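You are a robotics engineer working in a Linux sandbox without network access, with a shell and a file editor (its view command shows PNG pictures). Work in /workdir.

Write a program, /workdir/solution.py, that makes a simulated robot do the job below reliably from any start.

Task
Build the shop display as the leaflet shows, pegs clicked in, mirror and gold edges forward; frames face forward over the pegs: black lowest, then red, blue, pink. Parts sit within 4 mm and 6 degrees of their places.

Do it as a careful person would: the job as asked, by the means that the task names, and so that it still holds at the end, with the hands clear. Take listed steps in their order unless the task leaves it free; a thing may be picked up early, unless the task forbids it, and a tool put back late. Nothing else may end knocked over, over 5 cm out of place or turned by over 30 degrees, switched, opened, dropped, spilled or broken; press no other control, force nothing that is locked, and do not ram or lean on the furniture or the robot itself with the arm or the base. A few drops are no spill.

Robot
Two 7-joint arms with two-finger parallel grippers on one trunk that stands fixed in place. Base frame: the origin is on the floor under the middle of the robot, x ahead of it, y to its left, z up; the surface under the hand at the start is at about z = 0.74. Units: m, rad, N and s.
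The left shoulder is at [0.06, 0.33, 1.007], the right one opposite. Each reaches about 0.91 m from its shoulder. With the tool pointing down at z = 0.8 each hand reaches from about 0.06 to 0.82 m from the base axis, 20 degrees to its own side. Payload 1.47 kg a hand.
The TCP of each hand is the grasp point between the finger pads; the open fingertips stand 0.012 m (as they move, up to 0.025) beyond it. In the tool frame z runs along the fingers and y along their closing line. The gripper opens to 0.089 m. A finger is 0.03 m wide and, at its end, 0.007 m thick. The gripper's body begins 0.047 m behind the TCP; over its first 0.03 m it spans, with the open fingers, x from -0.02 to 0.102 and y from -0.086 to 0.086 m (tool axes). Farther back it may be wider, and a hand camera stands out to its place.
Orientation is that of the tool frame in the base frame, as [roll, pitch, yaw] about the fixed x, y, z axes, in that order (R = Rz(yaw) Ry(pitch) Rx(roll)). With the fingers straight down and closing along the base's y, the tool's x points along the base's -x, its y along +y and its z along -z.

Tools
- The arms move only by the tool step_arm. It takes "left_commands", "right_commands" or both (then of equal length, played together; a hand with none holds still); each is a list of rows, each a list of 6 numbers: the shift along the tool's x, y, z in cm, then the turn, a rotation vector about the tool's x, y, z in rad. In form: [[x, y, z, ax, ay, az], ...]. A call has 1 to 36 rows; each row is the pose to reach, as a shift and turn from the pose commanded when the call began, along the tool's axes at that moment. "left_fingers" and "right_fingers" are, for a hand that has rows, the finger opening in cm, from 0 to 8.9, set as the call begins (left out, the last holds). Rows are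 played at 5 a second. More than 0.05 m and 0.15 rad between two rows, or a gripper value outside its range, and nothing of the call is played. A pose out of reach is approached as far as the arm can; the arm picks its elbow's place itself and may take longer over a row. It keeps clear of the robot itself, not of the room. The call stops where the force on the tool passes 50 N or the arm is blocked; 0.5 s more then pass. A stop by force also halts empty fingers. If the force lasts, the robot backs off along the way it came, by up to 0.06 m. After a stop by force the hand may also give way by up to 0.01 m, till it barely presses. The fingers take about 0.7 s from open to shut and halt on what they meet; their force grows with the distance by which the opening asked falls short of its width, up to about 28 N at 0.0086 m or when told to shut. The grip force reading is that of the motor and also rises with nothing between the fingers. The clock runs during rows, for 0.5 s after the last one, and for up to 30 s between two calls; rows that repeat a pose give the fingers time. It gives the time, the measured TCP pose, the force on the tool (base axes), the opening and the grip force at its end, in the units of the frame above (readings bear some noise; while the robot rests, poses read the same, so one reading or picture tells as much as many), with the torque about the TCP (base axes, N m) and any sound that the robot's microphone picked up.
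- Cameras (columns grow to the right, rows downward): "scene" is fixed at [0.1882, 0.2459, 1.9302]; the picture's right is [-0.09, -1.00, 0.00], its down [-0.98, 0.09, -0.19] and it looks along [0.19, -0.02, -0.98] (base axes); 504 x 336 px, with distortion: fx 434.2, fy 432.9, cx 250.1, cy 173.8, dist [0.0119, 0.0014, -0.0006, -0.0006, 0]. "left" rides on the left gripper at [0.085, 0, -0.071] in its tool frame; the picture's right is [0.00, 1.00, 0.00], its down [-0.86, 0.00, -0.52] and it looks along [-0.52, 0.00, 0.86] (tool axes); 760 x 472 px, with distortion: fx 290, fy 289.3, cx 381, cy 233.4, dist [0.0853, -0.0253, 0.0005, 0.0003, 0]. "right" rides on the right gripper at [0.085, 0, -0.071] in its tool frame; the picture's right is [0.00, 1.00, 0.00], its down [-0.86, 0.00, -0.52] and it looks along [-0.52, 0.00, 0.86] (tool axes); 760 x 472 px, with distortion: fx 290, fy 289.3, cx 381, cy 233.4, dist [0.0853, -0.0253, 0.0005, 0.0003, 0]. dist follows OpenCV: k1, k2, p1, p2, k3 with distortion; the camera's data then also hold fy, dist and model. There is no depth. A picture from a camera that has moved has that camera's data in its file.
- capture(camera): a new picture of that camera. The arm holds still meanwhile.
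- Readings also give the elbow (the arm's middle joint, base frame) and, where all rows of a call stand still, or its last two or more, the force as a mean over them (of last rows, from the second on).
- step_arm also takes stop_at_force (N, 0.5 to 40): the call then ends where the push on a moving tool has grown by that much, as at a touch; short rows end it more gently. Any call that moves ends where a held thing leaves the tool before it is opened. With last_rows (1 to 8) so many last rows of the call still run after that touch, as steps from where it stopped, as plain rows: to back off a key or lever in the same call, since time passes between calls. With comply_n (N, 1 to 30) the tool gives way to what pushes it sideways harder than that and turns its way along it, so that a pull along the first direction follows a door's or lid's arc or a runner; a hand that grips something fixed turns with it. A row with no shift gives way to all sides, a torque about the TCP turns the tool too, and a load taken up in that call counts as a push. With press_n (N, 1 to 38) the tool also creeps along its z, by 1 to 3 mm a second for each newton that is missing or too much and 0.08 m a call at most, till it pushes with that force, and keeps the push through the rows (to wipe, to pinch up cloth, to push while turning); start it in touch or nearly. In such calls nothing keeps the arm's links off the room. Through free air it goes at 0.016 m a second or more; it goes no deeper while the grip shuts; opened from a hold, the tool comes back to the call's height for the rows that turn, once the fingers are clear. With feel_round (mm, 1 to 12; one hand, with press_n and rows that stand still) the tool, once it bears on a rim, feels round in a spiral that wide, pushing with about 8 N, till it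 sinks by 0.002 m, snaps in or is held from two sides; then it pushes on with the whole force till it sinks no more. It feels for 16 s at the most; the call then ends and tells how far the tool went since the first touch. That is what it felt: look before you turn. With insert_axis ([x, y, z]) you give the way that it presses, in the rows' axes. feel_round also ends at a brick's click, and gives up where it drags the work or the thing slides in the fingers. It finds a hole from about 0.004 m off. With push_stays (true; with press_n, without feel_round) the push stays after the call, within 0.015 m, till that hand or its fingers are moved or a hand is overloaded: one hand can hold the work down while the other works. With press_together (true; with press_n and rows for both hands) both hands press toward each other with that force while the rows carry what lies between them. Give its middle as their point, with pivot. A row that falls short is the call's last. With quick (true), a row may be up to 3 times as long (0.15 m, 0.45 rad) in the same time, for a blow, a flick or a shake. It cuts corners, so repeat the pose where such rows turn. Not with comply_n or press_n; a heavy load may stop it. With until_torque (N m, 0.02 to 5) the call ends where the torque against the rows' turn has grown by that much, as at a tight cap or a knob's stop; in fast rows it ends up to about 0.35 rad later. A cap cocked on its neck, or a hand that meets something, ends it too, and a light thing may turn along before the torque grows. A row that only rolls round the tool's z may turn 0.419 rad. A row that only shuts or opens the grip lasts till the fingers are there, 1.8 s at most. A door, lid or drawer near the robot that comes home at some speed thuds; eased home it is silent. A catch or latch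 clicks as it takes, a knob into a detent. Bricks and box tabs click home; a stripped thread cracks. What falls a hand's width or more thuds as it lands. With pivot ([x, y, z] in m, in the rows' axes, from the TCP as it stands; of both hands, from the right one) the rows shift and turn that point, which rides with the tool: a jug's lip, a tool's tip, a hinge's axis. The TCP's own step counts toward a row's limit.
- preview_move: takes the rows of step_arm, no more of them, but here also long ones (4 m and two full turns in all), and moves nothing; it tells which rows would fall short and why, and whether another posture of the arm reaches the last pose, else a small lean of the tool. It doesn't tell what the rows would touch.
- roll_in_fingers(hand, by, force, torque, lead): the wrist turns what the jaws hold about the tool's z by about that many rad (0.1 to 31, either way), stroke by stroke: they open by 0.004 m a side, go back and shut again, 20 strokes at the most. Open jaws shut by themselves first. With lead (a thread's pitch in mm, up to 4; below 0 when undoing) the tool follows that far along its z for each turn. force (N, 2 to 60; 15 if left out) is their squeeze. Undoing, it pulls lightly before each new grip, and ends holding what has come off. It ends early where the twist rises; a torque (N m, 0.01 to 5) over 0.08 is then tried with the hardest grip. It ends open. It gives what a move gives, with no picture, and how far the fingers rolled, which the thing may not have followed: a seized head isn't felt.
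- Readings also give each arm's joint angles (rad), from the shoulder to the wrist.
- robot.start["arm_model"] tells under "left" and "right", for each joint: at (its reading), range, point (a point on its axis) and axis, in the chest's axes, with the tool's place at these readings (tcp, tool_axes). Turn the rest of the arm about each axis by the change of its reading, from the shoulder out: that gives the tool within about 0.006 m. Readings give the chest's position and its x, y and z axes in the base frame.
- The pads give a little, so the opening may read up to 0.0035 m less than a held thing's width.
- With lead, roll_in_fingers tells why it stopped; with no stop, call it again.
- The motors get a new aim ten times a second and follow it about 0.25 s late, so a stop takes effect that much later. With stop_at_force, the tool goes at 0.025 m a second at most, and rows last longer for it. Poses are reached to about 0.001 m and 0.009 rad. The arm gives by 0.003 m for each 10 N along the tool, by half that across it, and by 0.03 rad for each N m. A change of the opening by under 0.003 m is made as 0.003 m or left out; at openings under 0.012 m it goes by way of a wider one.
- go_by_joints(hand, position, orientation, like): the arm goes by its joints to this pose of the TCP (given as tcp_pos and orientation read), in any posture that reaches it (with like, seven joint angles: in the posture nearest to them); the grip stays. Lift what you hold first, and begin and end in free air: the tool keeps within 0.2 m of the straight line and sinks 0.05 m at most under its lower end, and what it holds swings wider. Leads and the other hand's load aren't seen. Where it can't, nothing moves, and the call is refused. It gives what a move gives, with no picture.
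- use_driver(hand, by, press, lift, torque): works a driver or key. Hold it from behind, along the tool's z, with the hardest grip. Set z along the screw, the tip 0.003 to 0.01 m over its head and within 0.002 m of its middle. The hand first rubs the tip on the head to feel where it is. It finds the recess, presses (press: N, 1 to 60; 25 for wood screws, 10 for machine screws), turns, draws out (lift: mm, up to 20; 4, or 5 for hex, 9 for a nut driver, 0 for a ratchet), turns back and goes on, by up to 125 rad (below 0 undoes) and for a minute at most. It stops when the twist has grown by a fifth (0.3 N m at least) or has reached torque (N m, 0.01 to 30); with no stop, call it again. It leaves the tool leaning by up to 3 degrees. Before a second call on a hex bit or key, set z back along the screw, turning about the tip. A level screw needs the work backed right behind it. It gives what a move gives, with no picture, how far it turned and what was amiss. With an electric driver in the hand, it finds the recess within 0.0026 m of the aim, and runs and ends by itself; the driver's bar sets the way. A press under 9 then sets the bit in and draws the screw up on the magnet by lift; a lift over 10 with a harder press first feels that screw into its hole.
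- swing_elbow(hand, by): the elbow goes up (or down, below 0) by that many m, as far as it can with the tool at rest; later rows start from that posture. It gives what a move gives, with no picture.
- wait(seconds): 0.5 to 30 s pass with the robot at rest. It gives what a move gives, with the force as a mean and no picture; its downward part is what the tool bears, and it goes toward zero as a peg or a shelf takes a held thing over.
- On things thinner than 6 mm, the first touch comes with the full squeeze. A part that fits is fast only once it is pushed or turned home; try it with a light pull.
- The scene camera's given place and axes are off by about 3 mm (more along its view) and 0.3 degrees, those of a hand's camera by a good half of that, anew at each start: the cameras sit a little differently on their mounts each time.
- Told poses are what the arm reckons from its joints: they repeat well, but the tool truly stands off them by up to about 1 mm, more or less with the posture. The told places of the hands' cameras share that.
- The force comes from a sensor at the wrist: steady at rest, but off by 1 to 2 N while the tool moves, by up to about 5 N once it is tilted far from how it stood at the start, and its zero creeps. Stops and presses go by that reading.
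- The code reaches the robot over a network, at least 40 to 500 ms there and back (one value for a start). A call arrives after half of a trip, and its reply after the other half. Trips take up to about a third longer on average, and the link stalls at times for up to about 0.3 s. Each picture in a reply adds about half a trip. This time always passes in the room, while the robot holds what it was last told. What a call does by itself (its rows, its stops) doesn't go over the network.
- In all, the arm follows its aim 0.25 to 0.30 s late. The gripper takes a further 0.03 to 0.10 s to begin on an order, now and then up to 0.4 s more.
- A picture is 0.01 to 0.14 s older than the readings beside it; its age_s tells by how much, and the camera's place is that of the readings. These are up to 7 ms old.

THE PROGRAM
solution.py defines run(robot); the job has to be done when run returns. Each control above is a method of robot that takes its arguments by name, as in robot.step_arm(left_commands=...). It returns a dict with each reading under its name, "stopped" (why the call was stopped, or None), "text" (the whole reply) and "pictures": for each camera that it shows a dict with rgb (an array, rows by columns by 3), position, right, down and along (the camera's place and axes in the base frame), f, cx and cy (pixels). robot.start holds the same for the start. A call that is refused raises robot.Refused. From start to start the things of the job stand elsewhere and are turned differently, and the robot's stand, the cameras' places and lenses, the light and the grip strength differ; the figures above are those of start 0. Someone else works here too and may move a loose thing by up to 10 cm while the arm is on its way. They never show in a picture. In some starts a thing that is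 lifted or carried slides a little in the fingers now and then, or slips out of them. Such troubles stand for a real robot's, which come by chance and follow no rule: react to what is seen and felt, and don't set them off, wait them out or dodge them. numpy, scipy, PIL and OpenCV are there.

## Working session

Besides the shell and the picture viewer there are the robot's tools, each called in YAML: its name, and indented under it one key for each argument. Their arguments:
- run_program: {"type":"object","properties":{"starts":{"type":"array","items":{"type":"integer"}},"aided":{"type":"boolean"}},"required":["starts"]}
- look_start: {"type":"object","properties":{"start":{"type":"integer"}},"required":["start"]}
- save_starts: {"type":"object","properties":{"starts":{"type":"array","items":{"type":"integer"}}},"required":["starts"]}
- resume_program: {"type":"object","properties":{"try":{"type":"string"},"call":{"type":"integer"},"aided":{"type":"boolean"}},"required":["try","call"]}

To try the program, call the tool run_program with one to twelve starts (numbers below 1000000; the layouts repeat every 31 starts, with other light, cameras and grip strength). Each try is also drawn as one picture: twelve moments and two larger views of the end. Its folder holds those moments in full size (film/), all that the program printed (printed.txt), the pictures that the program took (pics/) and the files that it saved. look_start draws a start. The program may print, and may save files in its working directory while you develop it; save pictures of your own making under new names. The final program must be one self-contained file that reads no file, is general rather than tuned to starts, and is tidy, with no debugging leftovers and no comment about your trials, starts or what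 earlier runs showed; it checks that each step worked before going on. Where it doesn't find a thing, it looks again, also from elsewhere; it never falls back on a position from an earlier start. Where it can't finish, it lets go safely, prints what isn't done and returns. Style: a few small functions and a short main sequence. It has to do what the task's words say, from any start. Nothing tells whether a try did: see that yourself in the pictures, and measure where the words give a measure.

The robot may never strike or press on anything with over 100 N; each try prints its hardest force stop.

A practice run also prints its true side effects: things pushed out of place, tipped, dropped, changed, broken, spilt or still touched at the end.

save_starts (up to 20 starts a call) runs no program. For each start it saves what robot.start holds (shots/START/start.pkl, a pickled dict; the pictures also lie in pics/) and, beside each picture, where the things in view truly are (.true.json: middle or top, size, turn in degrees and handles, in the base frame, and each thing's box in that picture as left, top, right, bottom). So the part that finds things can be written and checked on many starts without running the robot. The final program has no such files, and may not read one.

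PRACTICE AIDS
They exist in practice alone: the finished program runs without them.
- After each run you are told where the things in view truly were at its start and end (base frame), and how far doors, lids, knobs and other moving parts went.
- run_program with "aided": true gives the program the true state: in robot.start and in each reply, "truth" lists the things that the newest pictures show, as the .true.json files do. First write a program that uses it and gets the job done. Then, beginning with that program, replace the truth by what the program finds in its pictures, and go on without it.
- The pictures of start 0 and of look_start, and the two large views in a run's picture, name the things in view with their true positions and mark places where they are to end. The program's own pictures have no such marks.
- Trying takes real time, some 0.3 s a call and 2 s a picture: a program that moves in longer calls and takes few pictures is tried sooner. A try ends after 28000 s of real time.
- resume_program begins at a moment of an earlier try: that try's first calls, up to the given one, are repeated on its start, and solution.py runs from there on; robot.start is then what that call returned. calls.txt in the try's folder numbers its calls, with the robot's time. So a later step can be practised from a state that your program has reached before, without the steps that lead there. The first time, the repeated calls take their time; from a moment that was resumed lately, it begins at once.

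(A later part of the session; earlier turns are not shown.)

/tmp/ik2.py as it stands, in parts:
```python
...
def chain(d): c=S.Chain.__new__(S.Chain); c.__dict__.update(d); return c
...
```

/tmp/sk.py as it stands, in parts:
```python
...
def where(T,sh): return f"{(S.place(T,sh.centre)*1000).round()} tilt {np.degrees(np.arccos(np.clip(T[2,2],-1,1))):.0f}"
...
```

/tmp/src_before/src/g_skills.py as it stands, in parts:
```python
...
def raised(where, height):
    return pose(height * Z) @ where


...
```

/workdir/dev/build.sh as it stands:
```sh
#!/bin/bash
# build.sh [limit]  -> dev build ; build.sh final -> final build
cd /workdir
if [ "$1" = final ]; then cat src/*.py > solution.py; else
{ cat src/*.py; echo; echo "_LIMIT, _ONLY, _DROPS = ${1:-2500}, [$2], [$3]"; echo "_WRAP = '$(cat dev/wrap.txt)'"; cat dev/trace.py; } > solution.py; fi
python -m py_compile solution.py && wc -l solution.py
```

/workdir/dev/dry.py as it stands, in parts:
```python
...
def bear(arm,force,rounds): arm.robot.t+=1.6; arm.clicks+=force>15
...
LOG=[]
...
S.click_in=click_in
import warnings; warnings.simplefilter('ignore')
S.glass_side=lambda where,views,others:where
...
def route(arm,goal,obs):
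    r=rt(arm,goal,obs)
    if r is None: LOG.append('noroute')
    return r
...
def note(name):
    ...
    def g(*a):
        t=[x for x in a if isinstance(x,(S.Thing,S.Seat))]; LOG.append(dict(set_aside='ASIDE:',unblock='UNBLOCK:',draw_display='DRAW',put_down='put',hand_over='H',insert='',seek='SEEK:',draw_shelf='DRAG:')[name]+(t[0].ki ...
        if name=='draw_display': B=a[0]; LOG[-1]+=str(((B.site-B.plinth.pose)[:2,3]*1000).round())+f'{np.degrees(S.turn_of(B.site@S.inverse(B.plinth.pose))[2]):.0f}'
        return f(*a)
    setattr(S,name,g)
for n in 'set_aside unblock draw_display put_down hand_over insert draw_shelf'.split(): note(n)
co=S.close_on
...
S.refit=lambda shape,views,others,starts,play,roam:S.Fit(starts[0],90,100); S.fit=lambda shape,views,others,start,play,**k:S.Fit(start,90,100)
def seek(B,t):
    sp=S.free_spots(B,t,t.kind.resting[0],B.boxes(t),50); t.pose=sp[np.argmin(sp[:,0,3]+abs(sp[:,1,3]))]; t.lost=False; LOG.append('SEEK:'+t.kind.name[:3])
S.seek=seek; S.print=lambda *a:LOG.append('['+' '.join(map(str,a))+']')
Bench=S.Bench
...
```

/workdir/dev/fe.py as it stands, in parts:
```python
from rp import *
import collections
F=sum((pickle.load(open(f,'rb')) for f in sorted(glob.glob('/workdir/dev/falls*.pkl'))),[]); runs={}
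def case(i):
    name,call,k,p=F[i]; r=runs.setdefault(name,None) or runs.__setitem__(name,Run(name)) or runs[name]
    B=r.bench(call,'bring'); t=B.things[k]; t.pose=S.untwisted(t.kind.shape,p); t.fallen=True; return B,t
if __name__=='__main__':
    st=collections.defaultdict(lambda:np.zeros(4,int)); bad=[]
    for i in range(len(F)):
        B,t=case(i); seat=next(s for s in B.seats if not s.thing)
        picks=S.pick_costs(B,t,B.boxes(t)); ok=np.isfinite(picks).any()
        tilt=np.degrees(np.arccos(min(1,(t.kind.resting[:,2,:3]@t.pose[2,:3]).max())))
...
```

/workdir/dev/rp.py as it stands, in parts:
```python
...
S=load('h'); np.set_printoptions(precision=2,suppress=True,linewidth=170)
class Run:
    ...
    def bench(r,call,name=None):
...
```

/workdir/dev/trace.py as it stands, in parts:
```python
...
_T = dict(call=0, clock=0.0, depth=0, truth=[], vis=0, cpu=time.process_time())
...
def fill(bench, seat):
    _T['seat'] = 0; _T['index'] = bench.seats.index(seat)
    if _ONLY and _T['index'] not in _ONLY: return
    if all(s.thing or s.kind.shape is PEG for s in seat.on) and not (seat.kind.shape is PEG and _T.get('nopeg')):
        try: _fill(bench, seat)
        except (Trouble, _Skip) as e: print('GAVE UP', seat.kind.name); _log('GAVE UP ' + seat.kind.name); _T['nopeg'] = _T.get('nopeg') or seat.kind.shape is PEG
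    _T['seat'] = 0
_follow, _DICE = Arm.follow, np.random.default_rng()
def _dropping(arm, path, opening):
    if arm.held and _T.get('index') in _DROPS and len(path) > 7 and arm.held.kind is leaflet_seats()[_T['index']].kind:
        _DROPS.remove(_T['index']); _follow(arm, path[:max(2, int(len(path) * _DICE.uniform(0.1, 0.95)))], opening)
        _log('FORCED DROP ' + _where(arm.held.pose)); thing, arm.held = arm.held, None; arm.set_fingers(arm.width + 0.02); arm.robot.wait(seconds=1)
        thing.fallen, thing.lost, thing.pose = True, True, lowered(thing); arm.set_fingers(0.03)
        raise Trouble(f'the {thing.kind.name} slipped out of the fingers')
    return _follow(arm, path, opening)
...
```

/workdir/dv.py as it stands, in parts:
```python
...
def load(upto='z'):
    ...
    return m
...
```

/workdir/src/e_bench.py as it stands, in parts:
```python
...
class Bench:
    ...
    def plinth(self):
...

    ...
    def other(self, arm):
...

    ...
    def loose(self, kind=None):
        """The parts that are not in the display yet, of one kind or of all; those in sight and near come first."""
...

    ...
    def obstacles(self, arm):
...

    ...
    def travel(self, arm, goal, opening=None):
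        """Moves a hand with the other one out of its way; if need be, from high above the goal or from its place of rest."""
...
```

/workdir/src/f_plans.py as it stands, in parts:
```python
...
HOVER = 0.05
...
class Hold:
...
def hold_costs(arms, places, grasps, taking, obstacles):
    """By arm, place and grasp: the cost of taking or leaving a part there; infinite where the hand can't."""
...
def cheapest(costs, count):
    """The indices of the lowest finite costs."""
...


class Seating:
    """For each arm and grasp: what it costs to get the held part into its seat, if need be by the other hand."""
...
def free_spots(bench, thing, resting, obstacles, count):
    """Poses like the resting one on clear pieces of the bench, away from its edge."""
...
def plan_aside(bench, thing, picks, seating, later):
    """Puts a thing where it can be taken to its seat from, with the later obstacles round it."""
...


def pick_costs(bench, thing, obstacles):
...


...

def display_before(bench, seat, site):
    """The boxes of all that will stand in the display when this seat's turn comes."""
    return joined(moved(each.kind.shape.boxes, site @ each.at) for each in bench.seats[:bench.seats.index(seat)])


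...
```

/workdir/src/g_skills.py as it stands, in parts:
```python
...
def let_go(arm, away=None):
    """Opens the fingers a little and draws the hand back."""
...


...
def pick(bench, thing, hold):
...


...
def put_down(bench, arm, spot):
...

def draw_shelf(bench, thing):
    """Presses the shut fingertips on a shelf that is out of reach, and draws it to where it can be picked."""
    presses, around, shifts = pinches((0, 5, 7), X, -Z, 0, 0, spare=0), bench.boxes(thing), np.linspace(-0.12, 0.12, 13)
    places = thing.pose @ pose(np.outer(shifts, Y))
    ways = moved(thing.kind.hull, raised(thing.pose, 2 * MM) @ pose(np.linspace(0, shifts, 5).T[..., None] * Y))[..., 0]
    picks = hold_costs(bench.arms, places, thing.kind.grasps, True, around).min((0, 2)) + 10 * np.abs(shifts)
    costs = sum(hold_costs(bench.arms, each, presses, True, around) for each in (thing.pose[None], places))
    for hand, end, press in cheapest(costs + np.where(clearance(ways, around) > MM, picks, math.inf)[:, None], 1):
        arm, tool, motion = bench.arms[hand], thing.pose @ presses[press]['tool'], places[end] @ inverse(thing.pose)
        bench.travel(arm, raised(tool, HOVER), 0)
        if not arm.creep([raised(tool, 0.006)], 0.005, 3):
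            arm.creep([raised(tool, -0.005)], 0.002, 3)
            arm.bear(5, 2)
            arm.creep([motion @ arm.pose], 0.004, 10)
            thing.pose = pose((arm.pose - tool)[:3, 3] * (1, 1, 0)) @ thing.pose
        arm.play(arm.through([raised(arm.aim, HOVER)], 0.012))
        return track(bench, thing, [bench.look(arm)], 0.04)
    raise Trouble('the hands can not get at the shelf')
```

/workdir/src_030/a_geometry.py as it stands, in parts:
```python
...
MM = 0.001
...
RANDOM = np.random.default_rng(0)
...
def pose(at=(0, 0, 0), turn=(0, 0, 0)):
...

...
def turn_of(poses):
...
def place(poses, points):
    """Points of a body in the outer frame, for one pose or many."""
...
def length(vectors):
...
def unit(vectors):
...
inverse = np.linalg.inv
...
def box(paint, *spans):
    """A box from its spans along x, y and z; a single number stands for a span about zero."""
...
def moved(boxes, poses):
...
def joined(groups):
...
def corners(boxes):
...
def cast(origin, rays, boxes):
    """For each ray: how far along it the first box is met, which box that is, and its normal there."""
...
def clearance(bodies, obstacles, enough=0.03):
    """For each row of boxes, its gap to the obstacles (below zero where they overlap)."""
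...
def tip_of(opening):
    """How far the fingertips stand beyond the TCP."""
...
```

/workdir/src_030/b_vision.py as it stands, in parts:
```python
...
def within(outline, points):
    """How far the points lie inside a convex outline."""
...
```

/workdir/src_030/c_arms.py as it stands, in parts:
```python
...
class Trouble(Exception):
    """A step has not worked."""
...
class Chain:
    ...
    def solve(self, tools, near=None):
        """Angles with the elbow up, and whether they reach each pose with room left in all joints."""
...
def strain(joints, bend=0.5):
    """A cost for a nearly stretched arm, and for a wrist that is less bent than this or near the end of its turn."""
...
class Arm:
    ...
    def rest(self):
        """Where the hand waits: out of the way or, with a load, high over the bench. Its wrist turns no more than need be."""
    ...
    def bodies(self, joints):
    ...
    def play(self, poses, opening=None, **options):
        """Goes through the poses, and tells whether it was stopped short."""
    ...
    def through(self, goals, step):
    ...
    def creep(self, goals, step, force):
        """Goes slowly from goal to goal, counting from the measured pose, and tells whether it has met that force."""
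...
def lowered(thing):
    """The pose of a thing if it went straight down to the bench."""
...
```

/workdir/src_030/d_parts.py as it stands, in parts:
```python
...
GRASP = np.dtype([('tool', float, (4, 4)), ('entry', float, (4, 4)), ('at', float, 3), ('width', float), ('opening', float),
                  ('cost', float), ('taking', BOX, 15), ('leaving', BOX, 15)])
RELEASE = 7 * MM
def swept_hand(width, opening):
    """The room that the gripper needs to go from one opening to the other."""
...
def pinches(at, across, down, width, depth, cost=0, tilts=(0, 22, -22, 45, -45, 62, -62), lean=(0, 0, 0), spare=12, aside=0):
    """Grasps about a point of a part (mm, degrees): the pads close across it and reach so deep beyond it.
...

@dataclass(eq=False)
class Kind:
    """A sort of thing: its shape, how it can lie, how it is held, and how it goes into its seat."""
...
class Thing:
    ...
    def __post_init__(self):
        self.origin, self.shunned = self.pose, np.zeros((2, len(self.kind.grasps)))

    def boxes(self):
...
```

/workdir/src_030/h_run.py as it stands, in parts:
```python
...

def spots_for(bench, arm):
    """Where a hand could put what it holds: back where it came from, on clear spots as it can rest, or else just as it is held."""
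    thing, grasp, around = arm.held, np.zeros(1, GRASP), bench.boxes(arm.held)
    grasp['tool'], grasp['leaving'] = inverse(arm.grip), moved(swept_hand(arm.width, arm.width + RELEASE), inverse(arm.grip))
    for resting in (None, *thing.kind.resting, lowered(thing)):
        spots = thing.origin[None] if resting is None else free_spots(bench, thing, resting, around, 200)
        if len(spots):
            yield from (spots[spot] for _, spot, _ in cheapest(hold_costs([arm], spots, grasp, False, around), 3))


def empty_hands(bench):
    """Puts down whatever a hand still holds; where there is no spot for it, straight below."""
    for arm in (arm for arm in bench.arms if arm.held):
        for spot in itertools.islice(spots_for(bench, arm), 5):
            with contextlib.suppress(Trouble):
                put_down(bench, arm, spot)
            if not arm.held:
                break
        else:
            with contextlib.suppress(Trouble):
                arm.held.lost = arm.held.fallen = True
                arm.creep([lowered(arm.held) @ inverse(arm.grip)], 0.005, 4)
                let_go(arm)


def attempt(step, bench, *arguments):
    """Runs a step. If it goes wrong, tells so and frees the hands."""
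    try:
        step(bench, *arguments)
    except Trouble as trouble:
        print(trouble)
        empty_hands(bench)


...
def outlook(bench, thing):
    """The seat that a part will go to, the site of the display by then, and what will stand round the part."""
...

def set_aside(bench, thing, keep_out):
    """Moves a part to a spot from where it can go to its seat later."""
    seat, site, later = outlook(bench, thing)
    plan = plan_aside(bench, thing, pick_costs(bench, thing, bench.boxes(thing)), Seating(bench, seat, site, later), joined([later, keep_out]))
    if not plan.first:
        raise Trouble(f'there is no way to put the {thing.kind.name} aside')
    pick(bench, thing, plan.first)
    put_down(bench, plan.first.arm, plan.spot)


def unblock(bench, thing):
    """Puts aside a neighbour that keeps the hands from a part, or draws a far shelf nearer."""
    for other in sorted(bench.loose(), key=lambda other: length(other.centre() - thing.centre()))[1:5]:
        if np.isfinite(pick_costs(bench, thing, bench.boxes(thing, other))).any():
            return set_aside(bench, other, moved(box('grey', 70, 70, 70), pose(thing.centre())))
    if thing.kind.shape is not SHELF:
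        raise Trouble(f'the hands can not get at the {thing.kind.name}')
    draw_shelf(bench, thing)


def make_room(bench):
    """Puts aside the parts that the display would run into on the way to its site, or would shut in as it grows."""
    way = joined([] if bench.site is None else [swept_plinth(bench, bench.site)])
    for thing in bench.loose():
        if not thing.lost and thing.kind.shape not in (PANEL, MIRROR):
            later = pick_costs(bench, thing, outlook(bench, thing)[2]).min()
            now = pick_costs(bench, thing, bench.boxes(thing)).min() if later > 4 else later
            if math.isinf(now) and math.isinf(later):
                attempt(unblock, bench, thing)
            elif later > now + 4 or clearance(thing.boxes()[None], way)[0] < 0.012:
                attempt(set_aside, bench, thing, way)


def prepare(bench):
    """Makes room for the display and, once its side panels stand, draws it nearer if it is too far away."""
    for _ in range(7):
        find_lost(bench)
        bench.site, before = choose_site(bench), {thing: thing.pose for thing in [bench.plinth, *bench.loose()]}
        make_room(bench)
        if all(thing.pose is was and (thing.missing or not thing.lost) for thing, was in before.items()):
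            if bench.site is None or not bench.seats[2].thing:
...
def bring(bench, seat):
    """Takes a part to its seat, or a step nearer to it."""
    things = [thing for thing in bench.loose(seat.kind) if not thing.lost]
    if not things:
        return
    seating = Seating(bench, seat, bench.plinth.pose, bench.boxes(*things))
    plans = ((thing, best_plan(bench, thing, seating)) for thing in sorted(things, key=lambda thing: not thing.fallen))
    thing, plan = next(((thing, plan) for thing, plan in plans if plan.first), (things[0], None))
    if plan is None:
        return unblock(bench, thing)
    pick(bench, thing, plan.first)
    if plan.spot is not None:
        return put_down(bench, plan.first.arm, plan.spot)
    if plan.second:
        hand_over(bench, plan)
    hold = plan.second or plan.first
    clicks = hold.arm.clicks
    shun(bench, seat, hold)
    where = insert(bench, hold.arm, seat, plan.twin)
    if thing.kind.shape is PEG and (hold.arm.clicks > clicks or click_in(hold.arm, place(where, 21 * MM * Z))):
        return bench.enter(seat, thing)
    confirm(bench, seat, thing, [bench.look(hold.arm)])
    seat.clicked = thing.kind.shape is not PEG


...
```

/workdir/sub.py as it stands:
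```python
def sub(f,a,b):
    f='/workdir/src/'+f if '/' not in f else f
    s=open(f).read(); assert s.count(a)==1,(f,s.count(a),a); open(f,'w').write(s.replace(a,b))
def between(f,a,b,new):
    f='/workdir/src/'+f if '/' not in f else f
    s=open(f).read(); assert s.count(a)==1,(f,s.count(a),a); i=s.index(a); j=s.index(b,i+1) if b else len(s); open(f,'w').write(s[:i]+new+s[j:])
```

View /workdir/view/a.png

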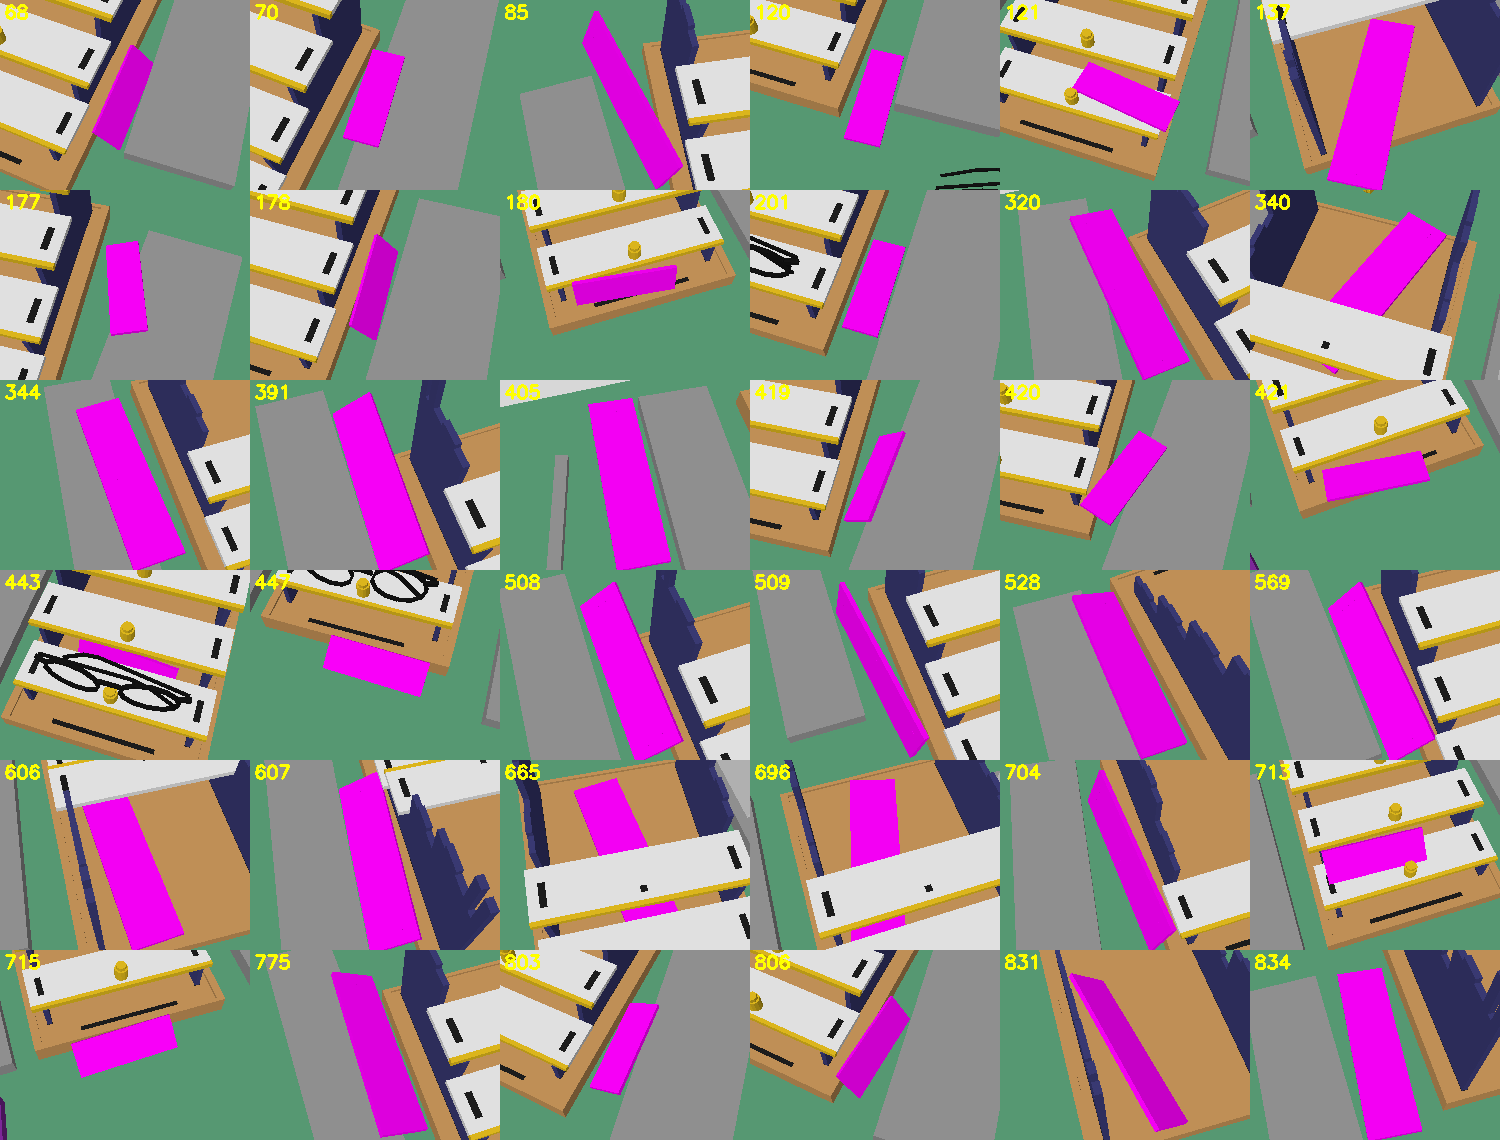

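```bash
cd /workdir && cp -r src src_031a && cat > /tmp/e.py <<'E'
from sub import *
# ---- grasps made up for an awkward place
sub('d_parts.py','''@dataclass(eq=False)
class Kind:''','''def varied(grasps, shape):
    """These grasps shifted, tilted and leant at random, as far as the open fingers still come round the part."""
    count, tip = len(grasps), 0.018 * Z
    slides, leans = (RANDOM.normal(size=(count, 6)) * RANDOM.random((count, 1)) * spread
                     for spread in ((0.1 * shape.size, 0, MM, 0, 0.3, 0), (0, 2 * MM, 0, 0.15, 0, 0.15)))
    slide, lean = (pose(tip + steps[:, :3], steps[:, 3:]) @ pose(-tip) for steps in (slides, leans))
    for name, boxes, motion in (('entry', 'taking', slide @ lean), ('tool', 'leaving', slide)):
        grasps[boxes]['pose'] = (grasps[name] @ motion @ inverse(grasps[name]))[:, None] @ grasps[boxes]['pose']
        grasps[name] = grasps[name] @ motion
    grasps['cost'] += 10 * length(leans[:, 3:])
    pads = np.array([box('black', 10, width / 2 / MM, tip_of(width) / MM - np.array([15, 2.5])) for width in grasps['width']])
    pads['pose'] = grasps['tool'][:, None] @ pads['pose']
    return grasps[(clearance(pads, shape.boxes) < 0) & (clearance(grasps['taking'][:, :-2], shape.boxes) > 1.5 * MM)]


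@dataclass(eq=False)
class Kind:''')
sub('d_parts.py','''        self.origin, self.shunned = self.pose, np.zeros((2, len(self.kind.grasps)))
''','''        self.origin, self.shunned, self.remedies = self.pose, np.zeros((2, len(self.kind.grasps))), []
''')
sub('f_plans.py','''def display_before(''','''def plan_drag(bench, thing):
    """A hand and a pose for its shut fingertips on top of a part, and a motion to where the part can be picked; or None."""
    shape, around, centre = thing.kind.shape, bench.boxes(thing), thing.centre()
    ways = np.r_[thing.pose[:3, :3].T, bench.plinth.pose[:3, :2].T] * (1, 1, 0)
    ways = unit(ways[length(ways) > 0.75])
    shifts = (np.linspace(-0.18, 0.18, 19)[:, None, None] * ways).reshape(-1, 3)
    sweeps = moved(shape.boxes, pose(np.linspace(0, shifts, 10).swapaxes(0, 1)) @ raised(thing.pose, 3 * MM))
    shifts = shifts[(clearance(sweeps.reshape(len(shifts), -1), around) > 0) & (within(bench.outline, centre + shifts) > 0.07)]
    rays = 0.4 * (place(thing.pose, corners(thing.kind.hull)[0]) - centre) * np.array([[[1]], [[0]]]) - Z
    rays = np.unique(rays.reshape(-1, 3).round(2), axis=0)
    far = cast(centre + Z, rays, thing.boxes())[0]
    if not len(shifts) or np.isinf(far).all():
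        return None
    presses = np.concatenate([pinches(top / MM, across, -Z, 0, 0, length((top - centre)[:2]) / shape.size, spare=0)
                              for top in (centre + Z + far[:, None] * rays)[np.isfinite(far)] for across in ways[-2:]])
    picks = hold_costs(bench.arms, pose(shifts) @ thing.pose, thing.kind.grasps, True, around).min((0, 2))
    for end, in cheapest(picks + 10 * length(shifts) + 15 * np.abs(shifts @ thing.pose[:3, 0]), 12):
        costs = hold_costs(bench.arms, pose(np.linspace(0, shifts[end], 5)), presses, True, around).max(1)
        for hand, press in cheapest(costs, 1):
            return bench.arms[hand], presses[press]['tool'], pose(shifts[end])
    return None


def display_before(''')
between('g_skills.py','def draw_shelf(',None,'''def drag(bench, thing):
    """Presses the shut fingertips on a part and draws it to where it can be picked. Tells whether there is a way to."""
    plan = thing.kind.push and plan_drag(bench, thing)
    if plan:
        arm, tool, motion = plan
        bench.travel(arm, raised(tool, HOVER), 0)
        thing.lost = True
        if arm.creep([raised(tool, 0.012)], 0.005, 3) or arm.creep([raised(tool, -0.006)], 0.002, 3):
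            arm.bear(5, 2)
            start = arm.pose
            arm.creep([motion @ start], 0.004, 10)
            thing.pose = pose((arm.pose - start)[:3, 3]) @ thing.pose
        arm.play(arm.through([raised(arm.aim, HOVER)], 0.012))
    return bool(plan)
''')
between('h_run.py','def spots_for(','def attempt(','''def spots_for(bench, arm):
    """Where a hand could put what it holds: back where it came from, on clear spots as it can rest, or else just as it is held."""
    thing, grasp, around = arm.held, np.zeros(1, GRASP), bench.boxes(arm.held)
    grasp['tool'], grasp['leaving'] = inverse(arm.grip), moved(swept_hand(arm.width, arm.width + RELEASE), inverse(arm.grip))
    for resting in (None, *thing.kind.resting, lowered(thing))[thing.origin is None:]:
        spots = thing.origin[None] if resting is None else free_spots(bench, thing, resting, around, 200)
        if len(spots):
            awkward = 10 * length(spots[:, :2, 3] - (0.45, 0)) - 50 * clearance(moved(thing.kind.hull, spots), around, 0.07)
            yield from (spots[spot] for spot, in cheapest(hold_costs([arm], spots, grasp, False, around).ravel() + awkward, 3))


def empty_hands(bench):
    """Puts down whatever a hand still holds; where there is no spot for it, straight below."""
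    for arm in (arm for arm in bench.arms if arm.held):
        for spot in itertools.islice(spots_for(bench, arm), 5):
            with contextlib.suppress(Trouble):
                put_down(bench, arm, spot)
            if not arm.held:
                break
        else:
            with contextlib.suppress(Trouble):
                arm.held.lost = arm.held.fallen = True
                arm.creep([lowered(arm.held) @ inverse(arm.grip)], 0.005, 4)
                let_go(arm)


''')
between('h_run.py','def set_aside(','def make_room(','''def set_aside(bench, thing, keep_out):
    """Moves a part to a spot from where it can go to its seat later. Tells whether there is a way to."""
    seat, site, later = outlook(bench, thing)
    plan = plan_aside(bench, thing, pick_costs(bench, thing, bench.boxes(thing)), Seating(bench, seat, site, later), joined([later, keep_out]))
    if plan.first:
        pick(bench, thing, plan.first)
        put_down(bench, plan.first.arm, plan.spot)
    return bool(plan.first)


def unblock(bench, thing):
    """Puts aside a neighbour that keeps the hands from a part. Tells whether there is a way to."""
    def shut_in(*without):
        return np.isinf(pick_costs(bench, thing, bench.boxes(thing, *without))).all()

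    neighbours = sorted(bench.loose(), key=lambda other: length(other.centre() - thing.centre()))[1:5]
    keep_out = moved(box('grey', 70, 70, 70), pose(thing.centre()))
    return shut_in() and any(not shut_in(other) and set_aside(bench, other, keep_out) for other in neighbours)


def lift_out(bench, thing):
    """Takes a part by any grasp that fits where it lies, and puts it down in the clear. Tells whether there is a way to."""
    from_above = thing.kind.grasps[(thing.pose @ thing.kind.grasps['entry'])[:, 2, 2] < 0.1]
    grasps = varied(RANDOM.choice(from_above, 12000), thing.kind.shape)
    for hand, _, grasp in cheapest(hold_costs(bench.arms, thing.pose[None], grasps, True, bench.boxes(thing)), 1):
        pick(bench, thing, Hold(bench.arms[hand], grasps[grasp]))
        thing.origin = None
        empty_hands(bench)
        thing.lost = True
        return True
    return False


def dislodge(bench, thing):
    """Frees a part that no plan leads from, by the remedy that has been tried least."""
    for remedy in sorted((unblock, drag, lift_out), key=thing.remedies.count):
        thing.remedies.append(remedy)
        if remedy(bench, thing):
            return
    thing.lost = True
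    raise Trouble(f'the hands can not get at the {thing.kind.name}')


''')
sub('h_run.py','return unblock(bench, thing)\n    pick','return dislodge(bench, thing)\n    pick')
sub('/workdir/dev/wrap.txt','draw_shelf','drag lift_out dislodge')
sub('/workdir/dev/dry.py',"draw_shelf='DRAG:'","drag='DRAG:',lift_out='LIFT:'")
sub('/workdir/dev/dry.py',"insert draw_shelf'","insert drag lift_out'")
E
python /tmp/e.py; cat > dev/fv.py <<'E'
from fe import *
bad=pickle.load(open('/workdir/dev/bad.pk','rb'))
st=collections.defaultdict(lambda:np.zeros(5,int)); rest=[]; tt=np.zeros(2)
for i in bad:
    B,t=case(i); t0=time.time()
    if 'peg' in t.kind.name and i%2: continue
    near=sorted(B.loose(),key=lambda o:S.length(o.centre()-t.centre()))[1:5]
    un=next((o.kind.name for o in near if np.isfinite(S.pick_costs(B,t,B.boxes(t,o))).any()),None); t0=time.time()
    gs=S.varied(S.RANDOM.choice(t.kind.grasps[(t.pose@t.kind.grasps['entry'])[:,2,2]<0.1],12000),t.kind.shape)
    g=np.isfinite(S.hold_costs(B.arms,t.pose[None],gs,True,B.boxes(t))).any(); t1=time.time()
    d=bool(t.kind.push and S.plan_drag(B,t)); tt=np.maximum(tt,(t1-t0,time.time()-t1))
    st[t.kind.name.split()[-1]]+=[1,un is not None,g,d,un is not None or g or d]
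    if un is None and not g and not d: rest.append(i)
for k,v in st.items(): print(k,'n, unblock, varied, drag, any',v)
print(tt); pickle.dump(rest,open('/workdir/dev/rest.pk','wb'))
E
export OMP_NUM_THREADS=1; time python dev/fv.py
```

```text
Still running in the background as job /tmp/bash_jobs.1000/467e357deffd (pid 15678)./workdir/src/f_plans.py:171: RuntimeWarning: invalid value encountered in multiply
  for top in (centre + Z + far[:, None] * rays)[np.isfinite(far)] for across in ways[-2:]])
```

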